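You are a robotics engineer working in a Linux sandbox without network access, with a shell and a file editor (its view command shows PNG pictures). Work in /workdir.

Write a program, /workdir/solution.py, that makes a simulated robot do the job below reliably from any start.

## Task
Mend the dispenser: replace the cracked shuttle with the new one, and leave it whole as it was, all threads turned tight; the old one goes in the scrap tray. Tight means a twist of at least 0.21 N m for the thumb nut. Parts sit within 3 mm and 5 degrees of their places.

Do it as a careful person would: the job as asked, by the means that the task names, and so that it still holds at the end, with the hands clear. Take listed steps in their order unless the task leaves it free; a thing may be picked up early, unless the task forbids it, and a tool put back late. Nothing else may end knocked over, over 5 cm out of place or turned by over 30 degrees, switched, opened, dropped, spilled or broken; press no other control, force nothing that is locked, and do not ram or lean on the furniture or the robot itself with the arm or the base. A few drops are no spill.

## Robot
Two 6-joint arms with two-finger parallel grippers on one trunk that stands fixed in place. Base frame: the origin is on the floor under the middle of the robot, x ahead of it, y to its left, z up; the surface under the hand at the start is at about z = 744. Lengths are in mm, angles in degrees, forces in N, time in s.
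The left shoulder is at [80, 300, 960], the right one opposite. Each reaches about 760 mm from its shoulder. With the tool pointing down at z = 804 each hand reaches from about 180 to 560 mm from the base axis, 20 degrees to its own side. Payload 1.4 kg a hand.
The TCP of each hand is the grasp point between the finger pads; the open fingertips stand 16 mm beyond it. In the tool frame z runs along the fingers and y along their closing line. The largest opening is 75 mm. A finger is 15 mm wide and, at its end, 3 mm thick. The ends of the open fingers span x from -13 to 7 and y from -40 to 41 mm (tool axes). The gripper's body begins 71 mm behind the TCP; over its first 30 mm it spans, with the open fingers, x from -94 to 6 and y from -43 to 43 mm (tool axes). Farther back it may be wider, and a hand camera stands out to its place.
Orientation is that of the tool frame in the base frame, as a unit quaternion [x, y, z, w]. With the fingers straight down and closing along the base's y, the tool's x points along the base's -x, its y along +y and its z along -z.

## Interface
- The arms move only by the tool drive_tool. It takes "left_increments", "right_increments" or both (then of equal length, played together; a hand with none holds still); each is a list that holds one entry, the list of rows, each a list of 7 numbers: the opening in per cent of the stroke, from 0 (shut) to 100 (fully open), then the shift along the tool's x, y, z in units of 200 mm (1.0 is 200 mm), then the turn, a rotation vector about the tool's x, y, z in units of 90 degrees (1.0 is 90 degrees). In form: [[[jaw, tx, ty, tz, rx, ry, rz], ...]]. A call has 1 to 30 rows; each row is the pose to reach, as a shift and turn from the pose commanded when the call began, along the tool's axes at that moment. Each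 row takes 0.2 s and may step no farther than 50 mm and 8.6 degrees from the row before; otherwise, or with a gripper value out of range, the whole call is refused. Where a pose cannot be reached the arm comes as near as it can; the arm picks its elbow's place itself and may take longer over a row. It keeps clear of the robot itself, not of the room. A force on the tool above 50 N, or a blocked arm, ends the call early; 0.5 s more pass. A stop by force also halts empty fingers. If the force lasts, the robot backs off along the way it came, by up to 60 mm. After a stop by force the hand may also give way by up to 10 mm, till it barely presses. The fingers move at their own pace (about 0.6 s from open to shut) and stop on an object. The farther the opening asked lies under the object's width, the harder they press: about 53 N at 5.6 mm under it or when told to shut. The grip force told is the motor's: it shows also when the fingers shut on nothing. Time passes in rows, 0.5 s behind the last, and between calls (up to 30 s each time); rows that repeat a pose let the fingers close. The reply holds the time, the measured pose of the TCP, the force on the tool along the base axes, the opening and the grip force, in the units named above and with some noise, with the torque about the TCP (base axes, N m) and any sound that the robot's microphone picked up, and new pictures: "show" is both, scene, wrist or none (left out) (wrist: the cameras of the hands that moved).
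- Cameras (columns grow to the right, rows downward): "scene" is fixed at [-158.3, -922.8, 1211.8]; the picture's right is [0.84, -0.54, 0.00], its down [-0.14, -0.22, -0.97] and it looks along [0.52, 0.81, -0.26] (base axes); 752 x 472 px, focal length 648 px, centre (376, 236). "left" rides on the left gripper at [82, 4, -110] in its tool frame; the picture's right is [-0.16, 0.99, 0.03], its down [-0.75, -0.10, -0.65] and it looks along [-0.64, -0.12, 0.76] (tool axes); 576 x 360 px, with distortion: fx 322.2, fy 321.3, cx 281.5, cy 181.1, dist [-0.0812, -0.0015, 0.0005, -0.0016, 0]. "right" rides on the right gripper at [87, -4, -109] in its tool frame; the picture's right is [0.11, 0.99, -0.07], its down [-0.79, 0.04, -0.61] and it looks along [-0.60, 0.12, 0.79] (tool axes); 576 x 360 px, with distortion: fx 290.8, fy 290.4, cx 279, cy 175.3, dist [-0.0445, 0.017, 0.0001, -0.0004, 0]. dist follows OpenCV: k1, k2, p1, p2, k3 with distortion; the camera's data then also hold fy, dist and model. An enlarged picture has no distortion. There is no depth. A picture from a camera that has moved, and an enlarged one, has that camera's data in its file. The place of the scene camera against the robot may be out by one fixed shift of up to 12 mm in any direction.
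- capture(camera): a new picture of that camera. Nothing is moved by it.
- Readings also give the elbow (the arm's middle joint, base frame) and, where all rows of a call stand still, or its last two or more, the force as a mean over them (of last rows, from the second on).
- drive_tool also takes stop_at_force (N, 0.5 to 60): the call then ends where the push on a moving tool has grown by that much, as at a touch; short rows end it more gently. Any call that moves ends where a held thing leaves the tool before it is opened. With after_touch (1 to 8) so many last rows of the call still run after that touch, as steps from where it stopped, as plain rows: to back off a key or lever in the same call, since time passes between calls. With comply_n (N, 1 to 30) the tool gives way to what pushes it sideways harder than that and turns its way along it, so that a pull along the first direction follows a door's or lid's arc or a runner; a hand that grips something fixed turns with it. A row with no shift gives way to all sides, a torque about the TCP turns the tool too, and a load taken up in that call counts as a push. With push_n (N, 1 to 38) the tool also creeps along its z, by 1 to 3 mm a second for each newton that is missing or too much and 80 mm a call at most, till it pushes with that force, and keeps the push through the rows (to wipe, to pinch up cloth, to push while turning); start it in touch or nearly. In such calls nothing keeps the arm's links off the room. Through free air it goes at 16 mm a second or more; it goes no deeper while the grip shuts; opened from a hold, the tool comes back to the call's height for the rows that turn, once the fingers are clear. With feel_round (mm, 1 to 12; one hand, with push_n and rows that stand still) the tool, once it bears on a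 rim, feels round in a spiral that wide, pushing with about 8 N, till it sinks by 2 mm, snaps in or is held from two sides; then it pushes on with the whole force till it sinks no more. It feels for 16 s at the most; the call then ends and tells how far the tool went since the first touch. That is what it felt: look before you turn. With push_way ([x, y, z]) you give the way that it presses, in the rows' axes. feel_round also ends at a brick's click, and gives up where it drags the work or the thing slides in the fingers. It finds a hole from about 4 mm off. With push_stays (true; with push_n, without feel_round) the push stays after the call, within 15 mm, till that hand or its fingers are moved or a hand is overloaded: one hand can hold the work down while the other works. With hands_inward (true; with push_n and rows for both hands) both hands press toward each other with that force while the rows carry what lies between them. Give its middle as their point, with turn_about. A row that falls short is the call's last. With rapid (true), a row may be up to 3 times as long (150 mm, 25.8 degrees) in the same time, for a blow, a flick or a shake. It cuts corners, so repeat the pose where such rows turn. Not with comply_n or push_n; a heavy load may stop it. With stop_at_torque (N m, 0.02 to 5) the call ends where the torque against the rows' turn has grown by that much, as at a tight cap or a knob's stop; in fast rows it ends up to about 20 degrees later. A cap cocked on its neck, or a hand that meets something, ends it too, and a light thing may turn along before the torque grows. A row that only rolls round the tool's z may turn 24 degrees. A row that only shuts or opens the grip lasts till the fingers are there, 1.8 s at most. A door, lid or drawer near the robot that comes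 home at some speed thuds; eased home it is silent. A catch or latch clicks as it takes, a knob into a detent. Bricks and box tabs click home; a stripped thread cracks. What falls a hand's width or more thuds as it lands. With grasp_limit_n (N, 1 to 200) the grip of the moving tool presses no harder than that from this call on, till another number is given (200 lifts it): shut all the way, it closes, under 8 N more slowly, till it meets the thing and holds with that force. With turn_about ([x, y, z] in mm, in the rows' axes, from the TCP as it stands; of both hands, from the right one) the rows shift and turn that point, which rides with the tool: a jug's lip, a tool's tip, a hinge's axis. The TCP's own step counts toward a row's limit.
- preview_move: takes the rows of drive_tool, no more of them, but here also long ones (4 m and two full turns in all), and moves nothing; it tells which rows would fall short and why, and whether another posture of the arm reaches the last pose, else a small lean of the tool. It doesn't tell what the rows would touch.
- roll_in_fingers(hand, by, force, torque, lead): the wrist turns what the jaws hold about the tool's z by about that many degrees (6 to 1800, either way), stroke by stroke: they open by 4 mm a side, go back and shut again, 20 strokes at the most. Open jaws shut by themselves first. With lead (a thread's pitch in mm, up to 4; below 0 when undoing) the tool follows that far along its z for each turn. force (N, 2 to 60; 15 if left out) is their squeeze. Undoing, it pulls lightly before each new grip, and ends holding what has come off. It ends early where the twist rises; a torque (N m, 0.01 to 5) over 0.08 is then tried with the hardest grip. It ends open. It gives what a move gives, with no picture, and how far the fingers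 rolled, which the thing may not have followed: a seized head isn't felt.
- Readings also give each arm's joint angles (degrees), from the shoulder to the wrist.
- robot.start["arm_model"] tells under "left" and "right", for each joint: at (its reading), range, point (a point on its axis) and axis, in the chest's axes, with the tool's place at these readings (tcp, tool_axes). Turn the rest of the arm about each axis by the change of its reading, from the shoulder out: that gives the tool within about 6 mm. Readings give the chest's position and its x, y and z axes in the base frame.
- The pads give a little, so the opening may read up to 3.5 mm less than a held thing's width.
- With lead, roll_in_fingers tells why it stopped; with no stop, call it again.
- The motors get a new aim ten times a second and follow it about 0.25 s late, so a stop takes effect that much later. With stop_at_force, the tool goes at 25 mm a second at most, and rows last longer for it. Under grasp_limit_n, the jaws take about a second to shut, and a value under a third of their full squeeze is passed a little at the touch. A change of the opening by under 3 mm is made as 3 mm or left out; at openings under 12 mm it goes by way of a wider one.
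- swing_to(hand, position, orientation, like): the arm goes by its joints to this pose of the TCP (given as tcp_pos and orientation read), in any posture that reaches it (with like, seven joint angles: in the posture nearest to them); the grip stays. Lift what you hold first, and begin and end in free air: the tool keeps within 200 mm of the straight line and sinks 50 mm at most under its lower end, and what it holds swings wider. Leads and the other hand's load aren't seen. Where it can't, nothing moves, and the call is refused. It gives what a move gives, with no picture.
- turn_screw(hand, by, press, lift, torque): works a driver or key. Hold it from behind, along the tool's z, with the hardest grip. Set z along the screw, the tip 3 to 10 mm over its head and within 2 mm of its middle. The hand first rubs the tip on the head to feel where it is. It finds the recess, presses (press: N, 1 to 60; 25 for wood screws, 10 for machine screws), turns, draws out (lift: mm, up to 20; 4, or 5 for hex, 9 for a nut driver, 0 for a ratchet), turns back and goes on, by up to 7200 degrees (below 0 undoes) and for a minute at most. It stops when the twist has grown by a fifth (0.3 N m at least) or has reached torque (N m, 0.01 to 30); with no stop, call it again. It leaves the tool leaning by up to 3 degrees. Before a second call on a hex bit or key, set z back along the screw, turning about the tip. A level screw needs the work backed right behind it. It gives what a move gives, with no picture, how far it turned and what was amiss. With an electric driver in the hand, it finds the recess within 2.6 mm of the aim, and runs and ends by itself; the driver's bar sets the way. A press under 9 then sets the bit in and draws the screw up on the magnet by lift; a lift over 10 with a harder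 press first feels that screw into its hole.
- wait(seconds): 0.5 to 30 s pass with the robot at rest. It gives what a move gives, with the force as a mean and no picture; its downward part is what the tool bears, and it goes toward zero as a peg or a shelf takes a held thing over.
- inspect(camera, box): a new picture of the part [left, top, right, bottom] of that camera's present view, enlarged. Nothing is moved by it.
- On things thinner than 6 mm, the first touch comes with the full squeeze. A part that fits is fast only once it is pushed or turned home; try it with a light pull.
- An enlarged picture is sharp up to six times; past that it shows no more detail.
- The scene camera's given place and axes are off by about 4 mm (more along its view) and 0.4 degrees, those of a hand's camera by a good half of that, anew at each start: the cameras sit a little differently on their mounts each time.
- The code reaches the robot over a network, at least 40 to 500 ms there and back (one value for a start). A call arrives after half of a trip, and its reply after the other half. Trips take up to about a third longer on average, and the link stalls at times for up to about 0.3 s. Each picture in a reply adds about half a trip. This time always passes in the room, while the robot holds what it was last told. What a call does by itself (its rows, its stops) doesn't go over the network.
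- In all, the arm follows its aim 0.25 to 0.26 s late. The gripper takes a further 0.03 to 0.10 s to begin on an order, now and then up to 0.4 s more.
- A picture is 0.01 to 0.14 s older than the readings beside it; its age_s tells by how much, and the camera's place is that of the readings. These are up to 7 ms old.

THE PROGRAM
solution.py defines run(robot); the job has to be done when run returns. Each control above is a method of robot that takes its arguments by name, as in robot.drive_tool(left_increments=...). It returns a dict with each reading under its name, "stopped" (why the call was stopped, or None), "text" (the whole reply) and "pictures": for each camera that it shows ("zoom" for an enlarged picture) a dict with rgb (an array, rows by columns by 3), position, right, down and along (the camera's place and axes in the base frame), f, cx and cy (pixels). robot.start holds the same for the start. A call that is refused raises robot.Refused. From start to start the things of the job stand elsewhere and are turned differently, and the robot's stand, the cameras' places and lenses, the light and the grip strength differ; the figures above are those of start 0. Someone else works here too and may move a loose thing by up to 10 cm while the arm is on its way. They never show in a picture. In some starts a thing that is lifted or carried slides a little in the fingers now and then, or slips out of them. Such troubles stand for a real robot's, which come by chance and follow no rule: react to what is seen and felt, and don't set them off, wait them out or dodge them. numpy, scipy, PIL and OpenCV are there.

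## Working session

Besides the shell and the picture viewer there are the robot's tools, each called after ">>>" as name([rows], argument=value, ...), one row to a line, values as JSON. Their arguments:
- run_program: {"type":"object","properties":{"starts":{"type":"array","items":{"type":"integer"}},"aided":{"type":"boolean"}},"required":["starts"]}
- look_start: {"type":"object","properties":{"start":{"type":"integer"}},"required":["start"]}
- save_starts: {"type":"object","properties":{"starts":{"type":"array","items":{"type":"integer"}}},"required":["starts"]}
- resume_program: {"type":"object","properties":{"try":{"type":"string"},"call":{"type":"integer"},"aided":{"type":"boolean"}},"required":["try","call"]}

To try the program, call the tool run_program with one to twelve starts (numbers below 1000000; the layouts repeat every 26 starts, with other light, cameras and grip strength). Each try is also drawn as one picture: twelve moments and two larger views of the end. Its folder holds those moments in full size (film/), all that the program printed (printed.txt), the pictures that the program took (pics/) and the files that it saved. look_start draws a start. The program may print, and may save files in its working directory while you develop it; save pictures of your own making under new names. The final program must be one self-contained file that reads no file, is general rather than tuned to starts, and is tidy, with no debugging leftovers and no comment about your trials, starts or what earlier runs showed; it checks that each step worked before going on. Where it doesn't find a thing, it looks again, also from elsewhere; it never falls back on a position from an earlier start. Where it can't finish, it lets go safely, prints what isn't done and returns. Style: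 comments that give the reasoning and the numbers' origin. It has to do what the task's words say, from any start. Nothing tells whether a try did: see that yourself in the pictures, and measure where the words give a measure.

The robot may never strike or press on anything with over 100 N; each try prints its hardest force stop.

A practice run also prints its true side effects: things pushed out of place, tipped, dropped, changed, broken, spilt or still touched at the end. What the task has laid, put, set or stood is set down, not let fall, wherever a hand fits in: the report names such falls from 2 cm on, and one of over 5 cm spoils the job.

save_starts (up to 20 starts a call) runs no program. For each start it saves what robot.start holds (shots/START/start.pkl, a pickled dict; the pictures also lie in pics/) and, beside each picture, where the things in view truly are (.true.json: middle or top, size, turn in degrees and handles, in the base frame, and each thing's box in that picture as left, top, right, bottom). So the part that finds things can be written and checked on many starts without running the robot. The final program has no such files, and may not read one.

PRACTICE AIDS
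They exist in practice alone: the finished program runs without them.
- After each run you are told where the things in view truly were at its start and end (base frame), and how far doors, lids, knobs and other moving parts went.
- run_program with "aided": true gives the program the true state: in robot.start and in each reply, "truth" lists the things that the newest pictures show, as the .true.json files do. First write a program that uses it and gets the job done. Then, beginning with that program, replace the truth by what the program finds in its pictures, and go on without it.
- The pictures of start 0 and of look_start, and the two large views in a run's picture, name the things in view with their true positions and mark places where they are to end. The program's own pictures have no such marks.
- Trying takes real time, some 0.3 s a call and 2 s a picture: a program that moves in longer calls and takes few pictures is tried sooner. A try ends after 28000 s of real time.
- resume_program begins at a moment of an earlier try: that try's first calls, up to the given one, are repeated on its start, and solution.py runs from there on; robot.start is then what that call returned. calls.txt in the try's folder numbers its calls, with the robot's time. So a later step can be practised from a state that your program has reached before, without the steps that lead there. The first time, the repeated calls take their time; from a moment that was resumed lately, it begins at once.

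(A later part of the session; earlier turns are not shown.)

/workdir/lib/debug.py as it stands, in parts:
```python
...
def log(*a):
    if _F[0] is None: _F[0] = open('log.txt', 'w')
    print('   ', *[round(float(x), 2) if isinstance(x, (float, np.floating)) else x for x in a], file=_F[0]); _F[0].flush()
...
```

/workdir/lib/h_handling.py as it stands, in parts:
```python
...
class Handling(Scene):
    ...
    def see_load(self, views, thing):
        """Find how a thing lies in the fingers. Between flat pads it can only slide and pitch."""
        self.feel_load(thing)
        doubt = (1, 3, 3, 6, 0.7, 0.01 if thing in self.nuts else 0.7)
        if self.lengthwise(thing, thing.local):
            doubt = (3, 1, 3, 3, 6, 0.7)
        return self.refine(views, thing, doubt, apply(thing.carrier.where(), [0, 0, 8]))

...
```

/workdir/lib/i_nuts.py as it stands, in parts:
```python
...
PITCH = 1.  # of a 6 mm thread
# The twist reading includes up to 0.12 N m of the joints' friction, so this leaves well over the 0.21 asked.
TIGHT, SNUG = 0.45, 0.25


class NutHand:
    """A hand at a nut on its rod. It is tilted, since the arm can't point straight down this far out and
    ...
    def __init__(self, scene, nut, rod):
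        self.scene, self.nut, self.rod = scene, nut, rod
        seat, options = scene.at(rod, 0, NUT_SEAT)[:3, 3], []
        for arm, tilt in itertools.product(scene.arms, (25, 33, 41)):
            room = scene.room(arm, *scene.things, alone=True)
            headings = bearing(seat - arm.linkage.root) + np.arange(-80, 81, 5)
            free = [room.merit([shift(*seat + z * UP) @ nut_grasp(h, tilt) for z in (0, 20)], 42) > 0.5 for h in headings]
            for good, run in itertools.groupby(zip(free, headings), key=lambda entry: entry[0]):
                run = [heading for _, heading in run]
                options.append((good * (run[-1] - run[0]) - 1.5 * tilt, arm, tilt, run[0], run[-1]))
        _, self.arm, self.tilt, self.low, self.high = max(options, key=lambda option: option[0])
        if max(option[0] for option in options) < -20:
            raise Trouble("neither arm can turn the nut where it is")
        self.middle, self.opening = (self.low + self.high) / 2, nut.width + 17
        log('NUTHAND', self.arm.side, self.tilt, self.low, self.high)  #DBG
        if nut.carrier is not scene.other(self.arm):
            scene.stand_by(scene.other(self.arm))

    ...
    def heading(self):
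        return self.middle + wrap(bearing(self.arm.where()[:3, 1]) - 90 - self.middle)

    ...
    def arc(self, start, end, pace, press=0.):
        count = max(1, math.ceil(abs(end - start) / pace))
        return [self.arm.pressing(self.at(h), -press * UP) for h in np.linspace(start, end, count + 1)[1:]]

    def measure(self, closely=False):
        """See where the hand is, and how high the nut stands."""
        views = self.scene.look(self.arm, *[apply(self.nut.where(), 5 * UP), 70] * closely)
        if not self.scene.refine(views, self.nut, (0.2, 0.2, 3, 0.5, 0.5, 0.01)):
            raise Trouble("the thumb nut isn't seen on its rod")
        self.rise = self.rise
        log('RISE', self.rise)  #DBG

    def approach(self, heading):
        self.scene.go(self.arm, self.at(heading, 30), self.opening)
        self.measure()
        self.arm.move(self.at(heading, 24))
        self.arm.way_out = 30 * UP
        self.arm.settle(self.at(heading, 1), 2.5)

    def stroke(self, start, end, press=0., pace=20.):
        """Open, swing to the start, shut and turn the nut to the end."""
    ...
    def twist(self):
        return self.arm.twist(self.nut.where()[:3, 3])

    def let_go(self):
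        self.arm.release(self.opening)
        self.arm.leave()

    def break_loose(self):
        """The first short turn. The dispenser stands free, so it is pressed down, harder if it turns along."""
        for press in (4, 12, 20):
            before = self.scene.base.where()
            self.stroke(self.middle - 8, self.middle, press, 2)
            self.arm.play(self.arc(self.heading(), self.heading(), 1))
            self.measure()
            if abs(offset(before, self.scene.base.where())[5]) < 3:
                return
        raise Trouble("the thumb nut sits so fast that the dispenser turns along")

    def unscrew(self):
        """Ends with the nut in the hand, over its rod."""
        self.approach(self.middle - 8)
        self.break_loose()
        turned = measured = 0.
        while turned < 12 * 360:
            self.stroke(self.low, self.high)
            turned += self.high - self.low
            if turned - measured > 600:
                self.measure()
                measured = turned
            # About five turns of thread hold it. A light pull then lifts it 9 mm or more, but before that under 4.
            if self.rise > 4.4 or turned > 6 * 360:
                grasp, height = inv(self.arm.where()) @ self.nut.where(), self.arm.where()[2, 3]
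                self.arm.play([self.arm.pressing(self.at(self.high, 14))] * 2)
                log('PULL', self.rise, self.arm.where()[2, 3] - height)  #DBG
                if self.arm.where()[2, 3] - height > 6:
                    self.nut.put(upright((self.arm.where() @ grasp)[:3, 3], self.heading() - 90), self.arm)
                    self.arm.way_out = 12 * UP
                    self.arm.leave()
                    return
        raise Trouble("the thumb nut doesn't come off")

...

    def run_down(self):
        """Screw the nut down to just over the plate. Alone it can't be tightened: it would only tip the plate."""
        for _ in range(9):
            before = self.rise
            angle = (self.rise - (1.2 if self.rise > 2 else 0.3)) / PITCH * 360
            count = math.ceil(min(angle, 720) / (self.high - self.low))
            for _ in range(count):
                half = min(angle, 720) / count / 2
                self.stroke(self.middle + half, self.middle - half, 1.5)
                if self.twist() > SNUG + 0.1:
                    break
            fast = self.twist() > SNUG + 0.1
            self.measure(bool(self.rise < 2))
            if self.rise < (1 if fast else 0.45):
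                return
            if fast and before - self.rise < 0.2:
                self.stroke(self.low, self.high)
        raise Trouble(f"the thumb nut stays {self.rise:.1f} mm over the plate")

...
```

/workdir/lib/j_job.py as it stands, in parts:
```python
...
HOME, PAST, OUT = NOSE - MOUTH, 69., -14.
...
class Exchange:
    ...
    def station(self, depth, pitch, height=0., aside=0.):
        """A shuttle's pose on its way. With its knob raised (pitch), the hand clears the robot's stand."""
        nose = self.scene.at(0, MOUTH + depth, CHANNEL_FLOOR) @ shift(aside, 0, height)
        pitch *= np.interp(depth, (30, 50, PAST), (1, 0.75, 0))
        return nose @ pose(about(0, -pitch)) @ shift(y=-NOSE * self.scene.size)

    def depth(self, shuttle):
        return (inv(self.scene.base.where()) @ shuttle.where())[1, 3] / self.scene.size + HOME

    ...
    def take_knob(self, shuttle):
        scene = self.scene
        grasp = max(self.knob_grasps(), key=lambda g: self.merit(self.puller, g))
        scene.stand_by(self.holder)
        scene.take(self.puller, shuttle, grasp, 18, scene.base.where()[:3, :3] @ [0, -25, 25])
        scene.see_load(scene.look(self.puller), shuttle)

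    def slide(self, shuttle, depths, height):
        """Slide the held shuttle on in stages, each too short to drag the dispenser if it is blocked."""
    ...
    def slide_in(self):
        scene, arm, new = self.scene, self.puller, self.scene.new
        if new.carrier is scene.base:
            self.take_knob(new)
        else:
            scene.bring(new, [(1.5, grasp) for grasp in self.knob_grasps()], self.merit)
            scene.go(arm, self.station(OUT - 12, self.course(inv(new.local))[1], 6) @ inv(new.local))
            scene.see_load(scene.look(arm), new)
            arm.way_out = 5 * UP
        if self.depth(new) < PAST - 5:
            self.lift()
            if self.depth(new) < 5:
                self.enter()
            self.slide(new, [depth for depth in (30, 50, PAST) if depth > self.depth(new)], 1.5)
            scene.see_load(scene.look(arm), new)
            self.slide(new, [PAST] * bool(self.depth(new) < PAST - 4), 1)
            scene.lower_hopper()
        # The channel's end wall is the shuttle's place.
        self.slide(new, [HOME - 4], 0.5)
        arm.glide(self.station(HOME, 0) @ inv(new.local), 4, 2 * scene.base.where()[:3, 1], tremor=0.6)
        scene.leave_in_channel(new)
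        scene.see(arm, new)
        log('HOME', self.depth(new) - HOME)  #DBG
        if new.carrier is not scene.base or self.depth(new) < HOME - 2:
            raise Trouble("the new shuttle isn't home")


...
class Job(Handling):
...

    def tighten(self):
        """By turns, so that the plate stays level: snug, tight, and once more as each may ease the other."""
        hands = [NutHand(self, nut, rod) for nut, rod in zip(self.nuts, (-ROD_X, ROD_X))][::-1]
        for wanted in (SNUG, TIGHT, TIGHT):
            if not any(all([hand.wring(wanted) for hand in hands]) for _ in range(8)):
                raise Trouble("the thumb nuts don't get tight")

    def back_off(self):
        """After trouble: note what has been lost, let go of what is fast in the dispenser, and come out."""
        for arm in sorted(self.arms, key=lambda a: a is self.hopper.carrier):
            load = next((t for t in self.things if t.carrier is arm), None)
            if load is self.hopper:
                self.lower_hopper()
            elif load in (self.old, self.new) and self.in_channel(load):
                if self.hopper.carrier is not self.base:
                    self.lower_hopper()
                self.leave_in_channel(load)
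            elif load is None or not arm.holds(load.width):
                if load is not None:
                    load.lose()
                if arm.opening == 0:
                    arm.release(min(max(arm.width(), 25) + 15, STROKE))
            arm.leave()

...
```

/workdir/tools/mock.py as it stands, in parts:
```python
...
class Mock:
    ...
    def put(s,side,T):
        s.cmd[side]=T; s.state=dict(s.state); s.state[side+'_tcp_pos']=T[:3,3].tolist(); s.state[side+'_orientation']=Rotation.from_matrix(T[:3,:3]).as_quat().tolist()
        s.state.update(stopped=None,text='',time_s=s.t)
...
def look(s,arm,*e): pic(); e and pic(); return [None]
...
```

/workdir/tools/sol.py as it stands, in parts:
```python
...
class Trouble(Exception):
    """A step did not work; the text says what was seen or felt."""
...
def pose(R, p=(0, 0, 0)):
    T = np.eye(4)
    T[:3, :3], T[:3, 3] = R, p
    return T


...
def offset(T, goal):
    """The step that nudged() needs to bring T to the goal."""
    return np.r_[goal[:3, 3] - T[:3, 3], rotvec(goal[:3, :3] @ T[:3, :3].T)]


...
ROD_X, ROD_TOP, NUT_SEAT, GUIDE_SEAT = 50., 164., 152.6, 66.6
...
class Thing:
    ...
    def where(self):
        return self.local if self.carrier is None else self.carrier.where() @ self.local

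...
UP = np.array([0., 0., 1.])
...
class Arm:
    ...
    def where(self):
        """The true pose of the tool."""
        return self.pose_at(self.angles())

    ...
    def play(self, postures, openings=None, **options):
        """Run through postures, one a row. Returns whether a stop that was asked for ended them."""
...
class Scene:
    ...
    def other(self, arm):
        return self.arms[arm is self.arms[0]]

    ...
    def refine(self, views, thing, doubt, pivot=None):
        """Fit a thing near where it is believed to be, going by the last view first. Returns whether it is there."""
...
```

```bash
cd /workdir && cat lib/h_handling.py lib/debug.py src/dev.py tools/build.py tools/mock.py
```

```text
# ---------------------------------------------------------------------------
# Taking things, and setting them down
# ---------------------------------------------------------------------------

# Things travel this far over the table: clear of the tray's rim, and not far to fall if they slip.
HOVER = 44 * UP


def nut_grasp(heading, tilt):
    """The pads' middle on the nut's axis, their tips 3 mm over what it sits on."""
    return hand_at(about(2, heading) @ [-3.5, 0, 3], heading, tilt)


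def shuttle_grasps(size):
    """Ways to carry a shuttle, each with its merit: by its sides at its middle, or by the faces of its knob."""
    ways = list(itertools.product((12, 26, 42, 52), (1, -1)))
    return ([(1.5, hand_at((0, -5 * way, 5), 90 * way, tilt)) for tilt, way in ways]
            + [(0.6, hand_at((-5 * way, KNOB * size, 18 * size), 90 - 90 * way, tilt)) for tilt, way in ways])


class Handling(Scene):
    def see(self, arm, thing):
        """Look at a thing that lies under the open hand, and bring its place up to date."""
        if thing is self.hopper:
            self.look(arm)
            return
        if thing.carrier is None:
            views = [self.picture(arm)]
            doubt = (8, 8, 4, 1, 1, 0.01 if thing in self.nuts else 6)
        else:
            views = self.look(arm)
            doubt = (5, 5, 0.2, 0.5, 0.5, 0.01) if thing in self.nuts else (0.5, 4, 0.3, 0.5, 0.01, 0.3)
        # From the hover a loose thing is sought afresh, which also tells a shuttle's two ends apart.
        if thing.carrier is None and arm.way_out is None and self.note(thing, views):
            return
        if not self.refine(views, thing, doubt) and not self.note(thing, views):
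            thing.lose()
            raise Trouble(f"the {thing.name} isn't where it was")

    def take(self, arm, thing, grasp, spare, way_out=HOVER):
        """Grip a thing. grasp is the tool's pose in its frame; the fingers open by `spare` more than its width."""
        planned, lengthwise = thing.where(), self.lengthwise(thing, grasp)
        if thing in (self.old, self.new):
            thing.width = self.size * (KNOB_WIDTH if lengthwise else SHUTTLE_WIDTH)

        def goal():
            self.see(arm, thing)
            T = thing.where()
            T = pose(planned[:3, :3], T[:3, 3]) if thing in self.nuts else T
            if (np.linalg.norm(offset(planned, T).reshape(2, 3), axis=1) > [18, 12]).any():
                raise Trouble(f"the {thing.name} lies otherwise than it seemed")
            return T @ grasp

        self.go(arm, shift(*way_out) @ planned @ grasp, min(thing.width + spare, STROKE))
        T = goal()
        arm.move(shift(*0.8 * way_out) @ T)
        arm.way_out = way_out
        arm.settle(shift(z=3) @ T, 2.5)
        arm.glide(goal(), tremor=0.7)
        local = inv(arm.where()) @ thing.where()
        arm.grip(0)
        if not arm.holds(thing.width):
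            raise Trouble(f"the fingers shut to {arm.width():.0f} mm, which isn't the {thing.name}")
        # The pads centre what they hold and square it up.
        up = local[:3, 2] * [1, 0, 1] / math.hypot(local[0, 2], local[2, 2])
        across = np.array([0, math.copysign(1, local[1, int(lengthwise)]), 0])
        axes = [np.cross(across, up), across, up] if lengthwise else [across, np.cross(up, across), up]
        thing.carrier, thing.local = arm, pose(np.transpose(axes), (local[0, 3], inv(grasp)[1, 3], local[2, 3]))

    def lengthwise(self, thing, grasp):
        """Whether the fingers close along a thing's y. A nut counts as held along its x."""
        return thing not in self.nuts and abs(grasp[1, 1]) > 0.7

    def feel_load(self, thing):
        if not thing.carrier.holds(thing.width):
            raise Trouble(f"the {thing.name} has slipped out of the fingers")

    def see_load(self, views, thing):
        """Find how a thing lies in the fingers. Between flat pads it can only slide and pitch."""
        self.feel_load(thing)
        doubt = (1, 3, 3, 6, 0.7, 0.01 if thing in self.nuts else 0.7)
        if self.lengthwise(thing, thing.local):
            doubt = (3, 1, 3, 3, 6, 0.7)
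        return self.refine(views, thing, doubt, apply(thing.carrier.where(), [0, 0, 8]))

    def set_down(self, thing, spot, spare, way_out=HOVER):
        """Lower a held thing from over a spot until it rests there, and let go."""
        arm = thing.carrier
        goal = spot @ inv(thing.local)
        self.feel_load(thing)
        arm.settle(shift(*0.8 * way_out) @ goal, 2.5)
        arm.way_out = way_out
        arm.move(shift(z=10) @ goal, 12)
        if arm.glide(shift(z=-4) @ goal, 5, tremor=0.5)[2] < -14:
            raise Trouble(f"the {thing.name} meets something on its way down")
        self.feel_load(thing)
        T = thing.where()
        arm.release(thing.width + spare)
        thing.put(upright((*T[:2, 3], apply(spot, thing.body.starts)[:, 2].min()), bearing(T[:3, 0])))
        arm.leave()

    def ease(self, room, T):
        """The merit of coming down round a shuttle; less if the hand gets near what stands at the back."""
        opening = SHUTTLE_WIDTH * self.size + 26
        merit = room.merit([T, shift(*HOVER) @ T], opening)
        if merit > 0.3:
            points, radii = room.arm.balls(room.arm.angles_for(T), opening)
            merit = min(merit, max(0.3, (on_map(self.back_room, points) - radii).min() / 30))
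        return merit

    def free_spots(self, thing):
        """Poses in which a thing could lie on bare table, each with its merit."""
        room, dice = self.room(self.arms[0], thing), np.random.default_rng(0)
        for cell in dice.permutation(MAP[(self.table_room > 40) & (MAP[..., 0] < 650) & (abs(MAP[..., 1]) < 400)]):
            spot = upright((*cell, self.table), dice.uniform(0, 360))
            dots = apply(spot, thing.body.dots)
            merit = min(on_map(self.table_room, dots).min() / 35, room.gaps(dots).min() / 30)
            if merit > 0.6:
                yield merit, spot

    def plan(self, thing, holds, use):
        """The best hold to begin with, and where to lay the thing for another hold (None if it will do).

        Holds are (merit, arm, grasp); use(arm, grasp) is their merit for what comes next. Merits are
        multiplied like chances, and each laying down costs a fifth.
        """
        def chances(merits):
            return np.sqrt(np.clip(merits, 0, 1.2) / 1.2)

        rooms = {arm: self.room(arm, thing, alone=True) for arm in self.arms}
        if thing.carrier in self.arms:
            first, holds = np.r_[1, np.zeros(len(holds))], [(1.5, thing.carrier, inv(thing.local))] + holds
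        else:
            first = chances([min(merit, self.ease(rooms[arm], thing.where() @ grasp)) for merit, arm, grasp in holds])
        worth, spots = chances([use(arm, grasp) for _, arm, grasp in holds]), [None] * len(holds)
        if (first * worth).max() <= 0.7 * worth.max():
            free = list(itertools.islice(self.free_spots(thing), 300))
            table = chances([[min(free_merit, merit, self.ease(rooms[arm], spot @ grasp)) for merit, arm, grasp in holds]
                             for free_merit, spot in free]).reshape(-1, len(holds))
            for _, (row, (_, spot)) in itertools.product(range(3), zip(table, free)):
                through = row * (row * worth).max() * (0.8 - norm((spot - thing.where())[:3, 3]) / 4000)
                for better in np.flatnonzero(through > worth):
                    worth[better], spots[better] = through[better], spot
        best = np.argmax(first * worth)
        if first[best] * worth[best] < 0.1:
            raise Trouble(f"no arm can take the {thing.name} as it is needed")
        log('PLAN', (first * worth).max(), holds[best][1].side, 'tilt', 180 - lean(holds[best][2]), holds[best][2][:3, 3], None if spots[best] is None else (spots[best][:3, 3], bearing(spots[best][:3, 0])))  #DBG
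        return *holds[best][1:], spots[best]

    def bring(self, thing, grasps, use):
        """Get a shuttle into a hand so that it can be used, and return that arm."""
        holds = [(merit, arm, grasp) for arm in self.arms for merit, grasp in grasps + shuttle_grasps(self.size)]
        for _ in range(6):
            if not thing.known():
                self.seek(thing)
            arm, grasp, spot = self.plan(thing, holds, use)
            self.stand_by(self.other(arm))
            if thing.carrier is not arm:
                self.take(arm, thing, grasp, 26)
                arm.leave()
                self.see_load([self.picture(arm)], thing)
            if spot is None:
                return arm
            self.go(arm, shift(*HOVER) @ spot @ inv(thing.local))
            self.set_down(thing, spot, 26)
        raise Trouble(f"the {thing.name} doesn't come to lie as it is needed")
import pickle, time, io, traceback
np.set_printoptions(precision=2, suppress=True, linewidth=220)
_F = [None]; _N = [0]; _T0 = time.time()
def log(*a):
    if _F[0] is None: _F[0] = open('log.txt', 'w')
    print('   ', *[round(float(x), 2) if isinstance(x, (float, np.floating)) else x for x in a], file=_F[0]); _F[0].flush()
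_REC = []
def record(control, arguments, reply):
    _N[0] += 1
    _REC.append((control, arguments, {k: v for k, v in reply.items() if k != 'pictures'}))
    if control in ('capture', 'inspect'):
        log(f"\b\b\b\b#{_N[0]} {control[:3]} {arguments['camera']}".replace('\b', '')); return
    side = 'right' if 'right_increments' in arguments or arguments.get('hand') == 'right' else 'left'
    a = ' '.join(f"{k}={v}" if 'incr' not in k else f"{len(v[0])}r" for k, v in arguments.items() if k not in ('position', 'orientation', 'hand'))
    extra = ' | '.join(l for l in reply['text'].split('\n') if not l.startswith(('left_', 'right_', 'chest', 'head', 'time')) and 'joints allow' not in l)
    g = lambda k: str(reply.get(side + '_' + k, '')).replace(' ', '')
    log(f"#{_N[0]} {control[:5]} {side[0].upper()} {a} t{reply['time_s']} p{g('tcp_pos')} F{g('mean force') or g('ft_force')} M{g('ft_torque')} w{g('gripper_width')} g{g('grip_force')} {extra}")
_VIEWS = {}
def keep_view(view): _VIEWS[_N[0]] = view
def dump():
    pickle.dump(_REC, open('rec.pkl', 'wb'))
    pickle.dump({n: {a: (cv2.imencode('.png', b)[1] if a in ('rgb', 'clear') else b) for a, b in v.__dict__.items() if a not in ('tone', 'edges')} for n, v in _VIEWS.items()}, open('views.pkl', 'wb'))
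def overlay(name, view, bodies, others=(), zoom=2):
    im = cv2.resize(view.rgb, None, fx=zoom, fy=zoom, interpolation=cv2.INTER_CUBIC)
    if bodies:
        for u, v in outline(view, bodies, others, 2.)[1]:
            x, y = int((u + .5) * zoom), int((v + .5) * zoom); im[y, x - 1:x + 1] = (0, 255, 0)
    cv2.imwrite(f'o{_N[0]:04d}_{name}.jpg', im[::-1, ::-1, ::-1], [cv2.IMWRITE_JPEG_QUALITY, 88])
def truth_pose(th):
    d = {t['name']: t for t in th if 'centre' in t}; b = d['dispenser base']
    k = (sum(b['size']) + d['top plate']['size'][0]) / (134 + 163 + 164 + 126)
    c = d['top plate']['centre']
    return upright([c[0], c[1], b['foot_top_z'][0]], b['yaw']), k
def truly(link, *names):
    if 'truth' in link.start:
        r = link.call('capture', camera='scene')
        log('TRUTH', [(t['name'], t['centre'], t['yaw'], t['tilt']) for t in r['truth'] if t['name'] in names and 'centre' in t])

def checkpoint(job, name):
    link = job.link; robot, start, state = link.robot, link.start, link.state
    link.robot = None; link.state = {k: v for k, v in state.items() if k != 'pictures'}
    class P(pickle.Pickler):
        def persistent_id(s, o): return o.__name__ if isinstance(o, type) and globals().get(o.__name__) is o and o.__module__ == Link.__module__ else None
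    with open(f'ck_{name}.pkl', 'wb') as f: P(f).dump((_N[0], job))
    link.robot, link.state = robot, state; log('CHECKPOINT', name, 'call', _N[0], 'real', time.time() - _T0)
def restore(robot, path):
    class U(pickle.Unpickler):
        def persistent_load(s, n): return globals()[n]
    _N[0], job = U(open(path, 'rb')).load(); job.link.robot = robot
    if 'left_tcp_pos' in robot.start: job.link.state = robot.start
    return job
import os
CFG = dict(only=None, ck=None)
def run(robot):
    try:
        job = restore(robot, CFG['ck']) if CFG['ck'] else Job(robot)
        steps = list(enumerate(job.steps())); first = getattr(job, 'done', 0)
        for i, (name, step) in steps[first:]:
            if CFG['only'] is not None and i not in CFG['only']: continue
            log('STEP', i, name)
            if not job.attempt(name, step):
                job.give_up(); print('Not done', name); return
            job.done = i + 1; checkpoint(job, str(i)); job.kept = None
        job.fold(); print('Done; size', round(job.size, 3), 'real', round(time.time() - _T0))
    except Exception:
        log(traceback.format_exc()); print('crash', traceback.format_exc()[-400:])
    finally: dump()
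import sys,glob,re
# build.py final | build.py dev [extra files]
mode=sys.argv[1]; files=sorted(glob.glob('/workdir/lib/[0a-z]_*.py'))
parts=[open(f).read().strip('\n') for f in files]
if mode=='final':
    parts=['\n'.join(l for l in p.split('\n') if '#DBG' not in l) for p in parts]
else:
    parts+= [open('/workdir/lib/debug.py').read()]+[open(f).read() for f in sys.argv[2:]]
out='\n\n\n'.join(parts)+'\n'
out=out.replace('"""\n\n\nimport','"""\n\nimport')
open('/workdir/solution.py' if mode!='mod' else '/workdir/tools/sol.py','w').write(out)
import sys,time,traceback; sys.path.insert(0,'/workdir/tools')
from ck import *
import truth
class Mock:
    class Refused(Exception): pass
    def __init__(s,job): s.job=job; s.t=0; s.calls=0; s.state=dict(job.link.state); s.cmd={a.side:a.commanded for a in job.arms}; s.low=[99,None]; s.slack=99
    def put(s,side,T):
        s.cmd[side]=T; s.state=dict(s.state); s.state[side+'_tcp_pos']=T[:3,3].tolist(); s.state[side+'_orientation']=Rotation.from_matrix(T[:3,:3]).as_quat().tolist()
        s.state.update(stopped=None,text='',time_s=s.t)
    def drive_tool(s,**k):
        side='left' if 'left_increments' in k else 'right'; rows=np.array(k[side+'_increments'][0]); T0=s.cmd[side]; P=np.eye(4); f=3 if k.get('rapid') else 1
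        arm=s.job.arms[side=='right']
        assert 1<=len(rows)<=30
        for r in rows:
            Q=pose(rot(r[4:]*90),r[1:4]*200); d=offset(P,Q); P=Q
            assert norm(d[:3])<=50*f and norm(d[3:])<=8.6*f and 0<=r[0]<=100,(d,r[0])
            s.slack=min(s.slack,arm.linkage.slack(arm.linkage.angles(T0@Q)))
        s.t+=0.2*len(rows)+0.8; s.calls+=1; s.put(side,T0@P)
        w=rows[-1,0]*.75
        if w==0:
            held=[t for t in s.job.things if t.carrier is arm]; w=held[0].width-3 if held else 24
        s.state[side+'_gripper_width']=w
        return s.state
    def swing_to(s,hand,position,orientation,like):
        s.put(hand,pose(Rotation.from_quat(orientation).as_matrix(),position)); return s.state
sol.record=lambda *a:None
PICS=[0]
def pic(*a): PICS[0]+=1
Arm.holds=lambda s,w:s.opening==0
Scene.picture=pic
def look(s,arm,*e): pic(); e and pic(); return [None]
Scene.look=look; Scene.refine=lambda *a:True; Scene.note=lambda *a:True
NutHand.twist=lambda s: 0.1 if s.rise>0.05 or not WR[0] else 0.5
WR=[False]; ow=NutHand.wring
def wr(s,w): WR[0]=True; s.rise=0; r=ow(s,w); WR[0]=False; return r
NutHand.wring=wr
class F:
    def __init__(s,n): s.start=pickle.load(open(f'/workdir/shots/{n}/start.pkl','rb'))
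def make(n):
    fs=sorted(glob.glob(f'/workdir/runs/*_start{n}/ck_0.pkl'))
    j=Job(F(n)); th=truth.things(n)
    for f in glob.glob(f'/workdir/runs/01[5-9]_start{n}/rec.pkl'):
        for x in pickle.load(open(f,'rb'))[:30]: th+=[t for t in x[2].get('truth',[]) if 'centre' in t]
    T,k=truth_pose(th); d={t['name']:t for t in th}
    for m in (n+26,n+52):
        if glob.glob(f'/workdir/shots/{m}'):
            for t in truth.things(m): d.setdefault(t['name'],t)
    j.resize(k); j.base.put(T); j.table=T[2,3]
    j.new.put(upright([*d['shuttle']['centre'][:2],j.table],d['shuttle']['yaw'])@shift(y=-3.25*k))
    t=d['scrap tray']; j.tray.body=tray_body(t['size'][0]/2-1.5,t['size'][1]/2-1.5,t['size'][2]); j.tray.put(upright([*t['centre'][:2],j.table],t['yaw']))
    if fs: o=load(fs[-1]); j.table_room,j.back_room=CELL*cv2.distanceTransform(binary_fill_holes(o.table_room>0).astype(np.uint8),cv2.DIST_L2,3),o.back_room
    else:
        m=np.zeros(MAP.shape[:2],np.uint8); P=np.vstack([apply(S,b.starts)[:,1::-1] for b,S in j.placed()])
        cv2.fillConvexPoly(m,cv2.convexHull(((P-MAP[0,0,::-1])/CELL).astype(np.int32)),1); m=cv2.dilate(m,np.ones((61,61)))
        j.table_room=CELL*cv2.distanceTransform(m,cv2.DIST_L2,3); j.back_room=np.full(m.shape,200.)
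    for a in j.arms:
        a.commanded=shift(-60,0,max(0,1000-a.commanded[2,3]))@a.commanded@pose(about(1,-10))
    j.link.robot=r=Mock(j)
    for a in j.arms: r.put(a.side,a.commanded)
    j.link.state=r.state
    return j
if __name__=='__main__':
    NOTES=[]
    def lg(*a):
        if a[0] in('PLAN',): NOTES.append(f"P{a[1]:.2f}{a[2][0]}{a[4]:.0f}"+('r' if a[-1] else ''))
        if a[0]=='EXCHANGE': NOTES.append(f"X{a[1]:.2f}{a[2][0]}{a[3]}")
        if a[0]=='NUTHAND' and len(NOTES)<3: NOTES.append(f"N{a[1][0]}{a[2]}/{a[4]-a[3]:.0f}")
        if a[0]=='path' and a[2]<min(a[3],8)-.01: NOTES.append(f"gap{a[2]:.0f}/{a[3]:.0f}")
    sol.log=lg
    for n in map(int,sys.argv[1:]):
        NOTES.clear(); t0=time.time(); PICS[0]=0
        try: j=make(n)
        except KeyError as e: print(n,'missing',e); continue
        try:
            for name,step in j.steps()[1:]: step()
            j.fold(); res='ok'
        except Trouble as e: res=f'TROUBLE {name}: {e} @'+' '.join(f.name for f in traceback.extract_tb(e.__traceback__)[1:])
        except Exception: res=traceback.format_exc()[-700:]
        r=j.link.robot
        print(n,res,f'sim {r.t:.0f}s calls {r.calls} pics {PICS[0]} cpu {time.time()-t0:.0f} slack {r.slack:.0f}',*NOTES,flush=True)
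```

```bash
cd /workdir && cat src/e7.py; ls runs | tail -30; grep -il "crack\|sound\|thud\|click" runs/019*/log.txt runs/018*/log.txt; grep -h "stop_at_torque" runs/019_start20/log.txt | cut -c1-330 | head -20
```

```text
def run(robot):
    try:
        job = Job(robot); job.attempt('s', job.survey); job.done = 1; checkpoint(job, '0')
        hands = [NutHand(job, nut, rod) for nut, rod in zip(job.nuts, (-ROD_X, ROD_X))]
        def tr():
            th = [t for t in _REC[-1][2]['truth'] if 'centre' in t]; b = [t for t in th if t['name'] in ('dispenser base', 'top plate')][0]
            return b['yaw'], [wrap(t['yaw'] - b['yaw']) for t in th if t['name'] == 'thumb nut']
        for torque in (0.1, 0.25, 0.35, 0.5):
            for i, h in enumerate(hands):
                start = min(h.high, h.middle + 45); h.approach(start); h.stroke(start, start, 4)
                arm = h.arm; arm.relax, keep = (lambda: None), arm.relax
                stopped = arm.play(h.arc(start, start - (90 if torque < 0.2 else 45), 3, 4), stop_at_torque=torque)
                del arm.relax
                tw = h.twist(); turned = start - h.heading()
                job.link.call('wait', seconds=0.5); tw2 = h.twist()
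                arm.relax(); arm.release(h.opening); arm.picture()
                log('EXP', torque, i, stopped, turned, tw, tw2, *tr()); arm.leave()
    except Exception:
        log(traceback.format_exc()); print('crash', traceback.format_exc()[-400:])
    finally: dump()
015_start2
015_start3
015_start4
015_start5
015_start6
015_start7
015_start8
015_start9
016_start10
016_start12
016_start13
016_start14
016_start15
016_start16
016_start17
016_start5
017_start0
017_start19
017_start3
017_start7
018_start0
018_start19
018_start3
018_start7
019_start12
019_start18
019_start20
019_start22
019_start25
019_start5
runs/018_start0/log.txt
runs/018_start19/log.txt
runs/018_start3/log.txt
runs/018_start7/log.txt
    #44 drive L 30r stop_at_torque=0.1 t77.1 p[535.0,169.9,907.3] F[-2.2,0.6,-0.8] M[0.1,0.07,-0.07] w22.8 g55.1 stopped in row 4 (left hand): the torque grew by the amount asked; the commanded pose is now the measured one
    #55 drive L 30r stop_at_torque=0.1 t90.0 p[528.4,71.6,907.4] F[-7.4,5.4,0.4] M[0.0,-0.01,-0.1] w22.8 g54.9 stopped in row 3 (left hand): the torque grew by the amount asked; the commanded pose is now the measured one
    #66 drive L 15r stop_at_torque=0.25 t106.4 p[535.1,171.0,907.2] F[-0.6,0.9,1.8] M[0.05,0.02,-0.1] w22.8 g55.2 stopped in row 9 (left hand): the torque grew by the amount asked; the commanded pose is now the measured one
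    #77 drive L 15r stop_at_torque=0.25 t121.6 p[527.8,72.6,906.8] F[5.3,-4.5,0.5] M[-0.09,0.0,-0.03] w23.0 g55.2 stopped in row 6 (left hand): the torque grew by the amount asked; the commanded pose is now the measured one
    #88 drive L 15r stop_at_torque=0.35 t135.3 p[535.9,170.3,907.2] F[1.3,-0.9,0.9] M[-0.06,-0.02,-0.05] w23.0 g55.1 stopped in row 4 (left hand): the torque grew by the amount asked; the commanded pose is now the measured one
    #99 drive L 15r stop_at_torque=0.35 t152.1 p[530.1,74.0,907.1] F[0.0,0.6,1.9] M[-0.07,0.08,-0.06] w23.0 g54.7 stopped in row 9 (left hand): the torque grew by the amount asked; the commanded pose is now the measured one
    #110 drive L 15r stop_at_torque=0.5 t169.6 p[536.5,170.8,903.9] F[-3.0,0.3,3.5] M[-0.23,-0.14,0.35] w23.0 g54.7 
    #121 drive L 15r stop_at_torque=0.5 t186.6 p[532.1,74.2,904.4] F[5.8,-4.0,5.5] M[-0.03,0.11,0.45] w23.0 g55.0 
```

```bash
cd /workdir && for s in 19 7 0 3; do echo == $s; awk '/STEP 5/,/STEP 7/' runs/018_start$s/log.txt | grep "RISE\|twist\|STEP\|PECK\|TROUBLE" | awk '{printf "%s%s ", substr($1,1,1), $2} END{print ""}'; done; cat tools/nutlog.py; ls runs/018_start19 | grep -v "^o0" 
```

```text
== 19
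S5 P0 t0.13 t0.09 t0.11 t0.08 t0.12 R3.32 t0.09 t0.11 t0.11 t0.14 t0.08 R1.2 t0.13 t0.09 t0.13 R0.32 S6 P0 t0.11 t0.14 t0.15 t0.15 t0.13 t0.16 R2.97 t0.08 t0.1 t0.09 t0.11 t0.11 R1.3 t0.13 t0.07 t0.1 R0.44 S7 
== 7
S5 P0 t0.1 t0.1 t0.11 t0.13 t0.06 R4.08 t0.08 t0.1 t0.08 t0.1 t0.14 R1.85 t0.08 t0.08 t0.13 t0.07 R0.29 S6 P0 t0.1 t0.13 t0.16 t0.19 t0.04 t0.15 R3.66 t0.12 t0.15 t0.15 t0.1 t0.14 t0.18 R1.69 t0.12 t0.15 t0.09 t0.13 R0.24 S7 
== 0
S5 P0 t0.14 t0.12 t0.13 t0.1 t0.08 R3.55 t0.12 t0.17 t0.12 t0.13 t0.15 R1.68 t0.12 t0.08 t0.07 t0.16 R0.44 S6 P0 t0.17 t0.17 t0.15 t0.16 t0.02 t0.18 R3.64 t0.11 t0.11 t0.14 t0.15 t0.12 t0.16 R1.61 t0.1 t0.19 t0.15 t0.14 R0.19 S7 
== 3
S5 P0 t0.14 t0.11 t0.12 t0.07 t0.09 R3.74 t0.17 t0.15 t0.11 t0.07 t0.11 R2.0 t0.02 t0.12 t-0.01 t0.14 R0.5 t0.1 R0.78 t0.07 t0.11 R0.67 t0.11 R1.66 t0.13 t0.15 t0.09 t0.09 R1.81 t0.08 t0.17 t0.65 Tputting Tputting Tputting Tputting Tputting 
import pickle,sys,re,numpy as np
run=sys.argv[1]; rec=pickle.load(open(f'/workdir/runs/{run}/rec.pkl','rb')); lo,hi=map(int,sys.argv[2:4])
n=0; out=[]
for l in open(f'/workdir/runs/{run}/log.txt'):
    m=re.match(r'\s*#(\d+) (\w+)',l)
    if m: n=int(m[1])
    if not lo<=n<=hi: continue
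    if m and m[2]=='cap':
        th=[t for t in rec[n-1][2].get('truth',[]) if 'centre' in t]; b=[t for t in th if t['name'] in('dispenser base','top plate')]
        if b: out.append(f"\n#{n} b{b[0]['yaw']:.0f} t{b[-1]['tilt']} "+' '.join(f"{t['centre'][1]:.0f}:{(t['yaw']-b[0]['yaw']+180)%360-180:.0f}/{t['centre'][2]:.0f}" for t in th if t['name']=='thumb nut'))
    w=l.split()
    if w[0] in('RISE',): out.append(f'R{w[1]}')
    if w[0]=='WRING': out.append(f'W{float(w[2]):.0f}:{w[3]}')
    if w[0]=='wind': out.append(f'{float(w[2]):.0f}:{w[3]}')
    if w[0]=='twist': out.append(f't{w[1]}')
print(*out)
calls.txt
ck_0.pkl
ck_1.pkl
ck_2.pkl
ck_3.pkl
ck_4.pkl
ck_5.pkl
ck_6.pkl
ck_7.pkl
film
film.png
log.txt
pics
printed.txt
rec.pkl
solution.py
views.pkl
```

```bash
cd /workdir && grep -ih "sound\|thud\|click\|heard\|microph" runs/019*/log.txt runs/018*/log.txt | cut -c1-250 | head; grep -h EXP runs/019*/log.txt | cut -c1-120; python3 tools/nutlog.py 018_start7 240 520 | cut -c1-170 | head -60
```

```text
    EXP 0.1 0 True 2.05 -0.08 -0.09 -101.0 [-2.0, 0.0]
    EXP 0.1 1 True 2.2 -0.06 -0.05 -101.0 [-2.0, -3.0]
    EXP 0.25 0 True 18.12 -0.08 -0.08 -101.0 [-20.0, -3.0]
    EXP 0.25 1 True 19.25 -0.08 -0.1 -101.0 [-20.0, -22.0]
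    EXP 0.35 0 True 12.64 -0.1 -0.08 -101.0 [-27.0, -22.0]
    EXP 0.35 1 True 4.49 -0.11 -0.08 -101.0 [-27.0, -26.0]
    EXP 0.5 0 True 23.82 -0.12 -0.13 -101.0 [-36.0, -26.0]
    EXP 0.5 1 True 24.17 -0.17 -0.09 -101.0 [-36.0, -34.0]
    EXP 0.1 0 True 5.97 -0.04 0.0 -165.0 [-5.0, 0.0]
    EXP 0.1 1 True 1.96 -0.08 -0.07 -165.0 [-5.0, -2.0]
    EXP 0.25 0 True 19.43 -0.07 -0.07 -165.0 [-24.0, -2.0]
    EXP 0.25 1 True 12.43 -0.04 -0.05 -165.0 [-24.0, -13.0]
    EXP 0.35 0 True 4.15 -0.09 -0.07 -165.0 [-28.0, -13.0]
    EXP 0.35 1 True 9.95 -0.03 -0.02 -165.0 [-28.0, -22.0]
    EXP 0.5 0 False 42.85 0.3 0.36 -165.0 [-36.0, -22.0]
    EXP 0.5 1 True 41.48 -0.06 -0.02 -165.0 [-36.0, -33.0]
    EXP 0.1 0 True 7.47 -0.08 -0.08 -93.0 [-7.0, 0.0]
    EXP 0.1 1 True 2.31 -0.15 -0.11 -93.0 [-7.0, -2.0]
    EXP 0.25 0 True 21.79 -0.1 -0.08 -93.0 [-22.0, -2.0]
    EXP 0.25 1 True 14.56 0.0 -0.06 -93.0 [-22.0, -16.0]
    EXP 0.35 0 True 5.83 -0.04 0.03 -93.0 [-28.0, -16.0]
    EXP 0.35 1 True 21.44 -0.06 -0.02 -93.0 [-28.0, -27.0]
    EXP 0.5 0 False 42.63 0.35 0.33 -93.0 [-32.0, -27.0]
    EXP 0.5 1 False 42.07 0.45 0.39 -93.0 [-32.0, -29.0]
    EXP 0.1 0 True 4.75 -0.12 -0.06 -101.0 [0.0, 1.0]
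    EXP 0.1 1 True 6.51 -0.07 -0.07 -101.0 [0.0, -6.0]
    EXP 0.25 0 True 17.56 -0.05 -0.06 -101.0 [-17.0, -6.0]
    EXP 0.25 1 True 12.03 -0.1 -0.09 -101.0 [-17.0, -17.0]
    EXP 0.35 0 True 9.75 -0.08 -0.03 -101.0 [-26.0, -17.0]
    EXP 0.35 1 True 9.76 -0.02 0.02 -101.0 [-26.0, -27.0]
    EXP 0.5 0 True 5.97 -0.1 -0.02 -101.0 [-32.0, -27.0]
    EXP 0.5 1 True 7.59 -0.11 -0.09 -101.0 [-32.0, -33.0]
    EXP 0.1 0 True 5.43 -0.09 -0.01 -112.0 [-6.0, 0.0]
    EXP 0.1 1 True 2.11 -0.12 -0.08 -112.0 [-6.0, -2.0]
    EXP 0.25 0 True 16.16 -0.11 -0.07 -112.0 [-21.0, -2.0]
    EXP 0.25 1 True 12.75 -0.09 -0.06 -112.0 [-21.0, -15.0]
    EXP 0.35 0 True 4.79 -0.22 -0.09 -112.0 [-26.0, -15.0]
    EXP 0.35 1 True 6.98 -0.09 -0.06 -112.0 [-26.0, -21.0]
    EXP 0.5 0 True 18.45 -0.19 -0.05 -112.0 [-38.0, -21.0]
    EXP 0.5 1 True 15.88 -0.2 -0.17 -112.0 [-38.0, -32.0]
    EXP 0.1 0 True 14.95 -0.06 0.01 -143.0 [-16.0, 0.0]
    EXP 0.1 1 True 1.17 -0.13 -0.07 -143.0 [-15.0, -2.0]
    EXP 0.25 0 True 9.84 -0.09 -0.05 -143.0 [-24.0, -1.0]
    EXP 0.25 1 True 15.56 -0.15 -0.14 -143.0 [-24.0, -16.0]
    EXP 0.35 0 True 5.19 -0.06 -0.01 -143.0 [-29.0, -16.0]
    EXP 0.35 1 True 8.46 -0.14 -0.09 -143.0 [-29.0, -24.0]
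    EXP 0.5 0 True 14.41 -0.11 -0.02 -143.0 [-38.0, -24.0]
    EXP 0.5 1 True 19.85 -0.07 -0.07 -143.0 [-38.0, -34.0]

#242 b-92 t0 195:170/923 117:162/907 t0.1 t0.1 t0.11 t0.13 t0.06 
#254 b-92 t0 196:177/910 117:162/907 R4.08 t0.08 t0.1 t0.08 t0.1 t0.14 
#260 b-92 t0 196:-177/908 117:162/907 R1.85 t0.08 t0.08 t0.13 t0.07 
#265 b-92 t0 196:-11/907 117:162/907 R0.29 
#270 b-92 t0 196:-11/907 117:162/907 
#274 b-92 t0 196:-11/907 117:162/907 
#280 b-92 t0 196:-11/907 92:162/923 t0.1 t0.13 t0.16 t0.19 t0.04 t0.15 
#293 b-92 t0 196:-11/907 91:172/910 R3.66 t0.12 t0.15 t0.15 t0.1 t0.14 t0.18 
#300 b-92 t0 196:-11/907 91:177/908 R1.69 t0.12 t0.15 t0.09 t0.13 
#306 b-93 t0 197:-11/907 91:41/907 R0.24 
#311 b-93 t0 197:-11/907 91:41/907 R0.51 t0.03 W53:0.14 
#320 b-93 t0 197:-11/907 91:-12/907 R0.55 t-0.02 W53:0.03 
#328 b-92 t0 197:-65/907 91:-13/907 R0.18 t0.01 W53:0.09 
#336 b-93 t0 197:-64/907 92:-64/907 R0.49 t-0.08 W14:0.05 15:0.13 16:0.15 17:0.15 18:0.16 19:0.17 20:0.17 21:0.2 22:0.21 23:0.18 23:0.29 
#355 b-93 t0 197:-88/907 92:-64/907 R0.47 t0.07 W17:-0.0 18:0.28 
#365 b-93 t0 197:-88/907 92:-82/907 R0.65 t-0.0 W1:0.0 2:0.32 
#375 b-93 t0 197:-89/907 92:-82/907 R0.48 t0.22 W5:-0.01 7:0.38 7:0.34 8:0.28 10:0.22 12:0.33 13:0.24 15:0.28 17:0.37 18:0.43 18:0.51 
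#394 b-93 t0 197:-89/907 92:-99/907 R0.61 t0.06 W1:-0.01 2:0.36 3:0.37 5:0.47 
#406 b-92 t0 197:-94/907 92:-99/907 R0.52 t0.19 W1:-0.05 2:0.51 
#416 b-93 t0 197:-93/907 92:-100/907 R0.6 t0.06 W0:0.01 2:0.42 2:0.37 3:0.46
```

```bash
cd /workdir && python3 - <<'EOF'
import re
p='lib/i_nuts.py'; s=open(p).read()
s=s.replace('''# The twist reading includes up to 0.12 N m of the joints' friction, so this leaves well over the 0.21 asked.
TIGHT, SNUG = 0.45, 0.25
''','''# Twists (N m) for stops, which go by what lies beyond the joints' friction. A free nut stays under SNUG.
# TIGHT is half as much again as the task asks, and about what the pads can hold on the nut's rim.
SNUG, ASKED, TIGHT = 0.1, 0.21, 0.33
# A single reading of the twist includes the joints' friction, up to 0.2 N m on a free nut.
STIFF = 0.35
''')
s=s.replace('''        self.middle, self.opening = (self.low + self.high) / 2, nut.width + 17
''','''        self.middle, self.opening = (self.low + self.high) / 2, nut.width + 17
        self.press = 4.
''')
a=s.index('    def break_loose(self):'); b=s.index('    def unscrew(self):')
s=s[:a]+'''    def stood_firm(self, before):
        """Whether the dispenser has kept its pose. It stands free, so if not, it is pressed down harder from now on."""
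        self.measure()
        turned = abs(offset(before, self.scene.base.where())[5]) > 3
        self.press += 8 * turned
        if self.press > 20:
            raise Trouble("the dispenser turns along with the thumb nut")
        return not turned

    def break_loose(self):
        """The first turn is short, in case the dispenser turns along."""
        while True:
            before = self.scene.base.where()
            self.stroke(self.middle - 8, self.middle, self.press, 2)
            self.arm.play(self.arc(self.heading(), self.heading(), 1))
            if self.stood_firm(before):
                return

'''+s[b:]
a=s.index('    def run_down(self):')
s=s[:a]+'''    def screw(self, way):
        """Screw the nut down by so many mm. Returns whether it ran freely."""
        angle = 360 * way / PITCH
        count = math.ceil(angle / (self.high - self.low))
        for _ in range(count):
            self.stroke(self.middle + angle / count / 2, self.middle - angle / count / 2, 1.5)
            if self.twist() > STIFF:
                return False
        return True

    def run_down(self):
        """Screw the nut down to just over the plate. Alone it can't be tightened: it would only tip the plate.

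        Its height is seen to 0.7 mm, so it is left that far up.
        """
        for _ in range(6):
            if self.rise < 2.6:
                self.screw(self.rise - 0.7)
                return
            if not self.screw(min(self.rise - 1.6, 2)):
                self.stroke(self.low, self.high)  # it has begun crooked
            self.measure(bool(self.rise < 2.6))
        raise Trouble(f"the thumb nut stays {self.rise:.1f} mm over the plate")

    def wring(self, twist, angle, pace):
        """Turn the nut on by this angle at most. Returns whether the twist has come up to the one given."""
        start = min(self.high, self.middle + angle / 2)
        self.approach(start)
        before = self.scene.base.where()
        self.stroke(start, start, self.press)
        turn = self.arc(start, 2 * self.middle - start, pace, self.press)
        stopped = self.arm.play(turn, stop_at_torque=twist)
        log('WRING', stopped, start - self.heading(), twist)  #DBG
        self.let_go()
        return stopped or not self.stood_firm(before) and False
'''
s=s.replace("        return stopped or not self.stood_firm(before) and False\n","        if not stopped and twist > SNUG:\n            self.stood_firm(before)\n        return stopped\n")
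open(p,'w').write(s)

p='lib/j_job.py'; s=open(p).read()
a=s.index('    def tighten(self):'); b=s.index('    def back_off(self):')
s=s[:a]+'''    def tighten(self):
        """By turns, so that the plate stays level: snug, tight, and tight again as each nut may ease the other.

        From snug to tight is about 25 degrees, and a stop comes a quarter second late: hence short, slow strokes.
        """
        hands = [NutHand(self, nut, rod) for nut, rod in zip(self.nuts, (-ROD_X, ROD_X))][::-1]

        def both(rounds, *stroke):
            return any(all([hand.wring(*stroke) for hand in hands]) for _ in range(rounds))

        if not both(6, SNUG, 150, 5):
            raise Trouble("the thumb nuts don't come to bear")
        # Poor pads slip before TIGHT is reached. The nuts must then at least withstand what is asked.
        if not (both(3, TIGHT, 27, 2) and both(2, TIGHT, 27, 2) or both(1, ASKED, 27, 2)):
            raise Trouble("the thumb nuts don't get tight")

'''+s[b:]
s=s.replace('''        scene.see_load(scene.look(self.puller), shuttle)

    def slide(''','''        # The channel keeps the shuttle level and square, so here it is the hand that the grip has moved.
        place = self.station(self.depth(shuttle), 0)
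        scene.look(self.puller)
        shuttle.put(place, self.puller)

    def slide(''')
s=s.replace('''            scene.see_load(scene.look(arm), new)
            self.slide(new, [PAST]''','''            scene.refine(scene.look(arm), new, IN_CHANNEL)
            self.slide(new, [PAST]''')
open(p,'w').write(s)
p='lib/h_handling.py'; s=open(p).read()
s=s.replace("else (0.5, 4, 0.3, 0.5, 0.01, 0.3)","else IN_CHANNEL")
s=s.replace('''HOVER = 44 * UP
''','''HOVER = 44 * UP
# The doubt in the pose of a shuttle that can only have slid along its channel.
IN_CHANNEL = (0.5, 4, 0.3, 0.3, 0.01, 0.3)
''')
open(p,'w').write(s)
p='tools/mock.py'; s=open(p).read()
a=s.index('NutHand.twist=lambda'); b=s.index('class F:')
s=s[:a]+"NutHand.twist=lambda s:0.1\n"+s[b:]
s=s.replace("        s.state[side+'_gripper_width']=w\n","        s.state[side+'_gripper_width']=w\n        if 'stop_at_torque' in k: s.state['stopped']='torque'\n")
open(p,'w').write(s)
EOF
python3 tools/build.py mod && time python3 tools/mock.py 0 1 9
```

```text
0 ok sim 576s calls 221 pics 56 cpu 7 slack 2 Nl25/160 Nl33/130 X1.47l-1 P0.83r48 X1.47l-1 P0.62l26r P0.95r45
1 TROUBLE fitting the new shuttle: no arm can take the new shuttle as it is needed @<lambda> slide_in bring plan sim 246s calls 92 pics 25 cpu 11 slack 5 Nl25/160 Nl25/150 X1.22r1 P0.50l48r P0.77r42 X1.22r1
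9 ok sim 521s calls 201 pics 53 cpu 6 slack 6 Nl25/160 Nl25/160 X0.76l-1 P1.00r48 X0.76l-1 P0.40r48
real	0m24.923s
user	0m24.967s
sys	0m0.080s
```

```bash
cd /workdir && ls shots/1/pics; cat tools/ck.py; cat tools/st.sh
```

```text
000_left.json
000_left.png
000_left.true.json
000_right.json
000_right.png
000_right.true.json
000_scene.json
000_scene.png
000_scene.true.json
import sys,pickle,glob; sys.path.insert(0,'/workdir/tools')
import sol
from sol import *
sol.log=lambda *a: print('   ', *[round(float(x), 2) if isinstance(x, (float, np.floating)) else x for x in a]) if VERB[0] else None
VERB=[True]
def load(run,i=0):
    path=glob.glob(f'/workdir/runs/{run}/ck_{i}.pkl')[0] if not run.endswith('.pkl') else run
    class U(pickle.Unpickler):
        def persistent_load(s,n): return getattr(sol,n)
    return U(open(path,'rb')).load()[1]
def tile(ims,cols,out,scale=1.):
    ims=[cv2.resize(i,None,fx=scale,fy=scale,interpolation=cv2.INTER_AREA) for i in ims]
    while len(ims)%cols: ims.append(0*ims[0])
    cv2.imwrite(out,np.vstack([np.hstack(ims[i:i+cols]) for i in range(0,len(ims),cols)])[...,::-1])
def drawn(view,bodies,others=(),zoom=1):
    im=cv2.resize(view.rgb,None,fx=zoom,fy=zoom,interpolation=cv2.INTER_CUBIC)
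    for u,v in outline(view,bodies,others,3.)[1]:
        x,y=int((u+.5)*zoom),int((v+.5)*zoom); im[y,x]=(0,255,0)
    return im[::-1,::-1].copy()

def views_of(run):
    out={}
    for n,d in pickle.load(open(glob.glob(f'/workdir/runs/{run}/views.pkl')[0] if not run.endswith('.pkl') else run,'rb')).items():
        v=View.__new__(View); v.__dict__.update(d); v.rgb=cv2.imdecode(d['rgb'],-1); v.clear=cv2.imdecode(d['clear'],-1)
        v.tone=16*np.sqrt(cv2.GaussianBlur(v.rgb.astype(np.float32),(0,0),0.6)+10); out[n]=v
    return out
#!/bin/bash
# st.sh run step [extra-exclude] [width]
awk -v a="STEP $2 " -v b="CHECKPOINT $2 " 'index($0,a){p=1} index($0,b){p=0} p' runs/$1/log.txt | grep -vE "path|cap |ins |glide miss|${3:-zzz}" | sed -E 's/(left|right) joints allow[^|]*//; s/rapid=True//; s/M\[[^]]*\]//; s/drive //; s/ +/ /g; s/\[ /[/g' | cut -c1-${4:-130}
```

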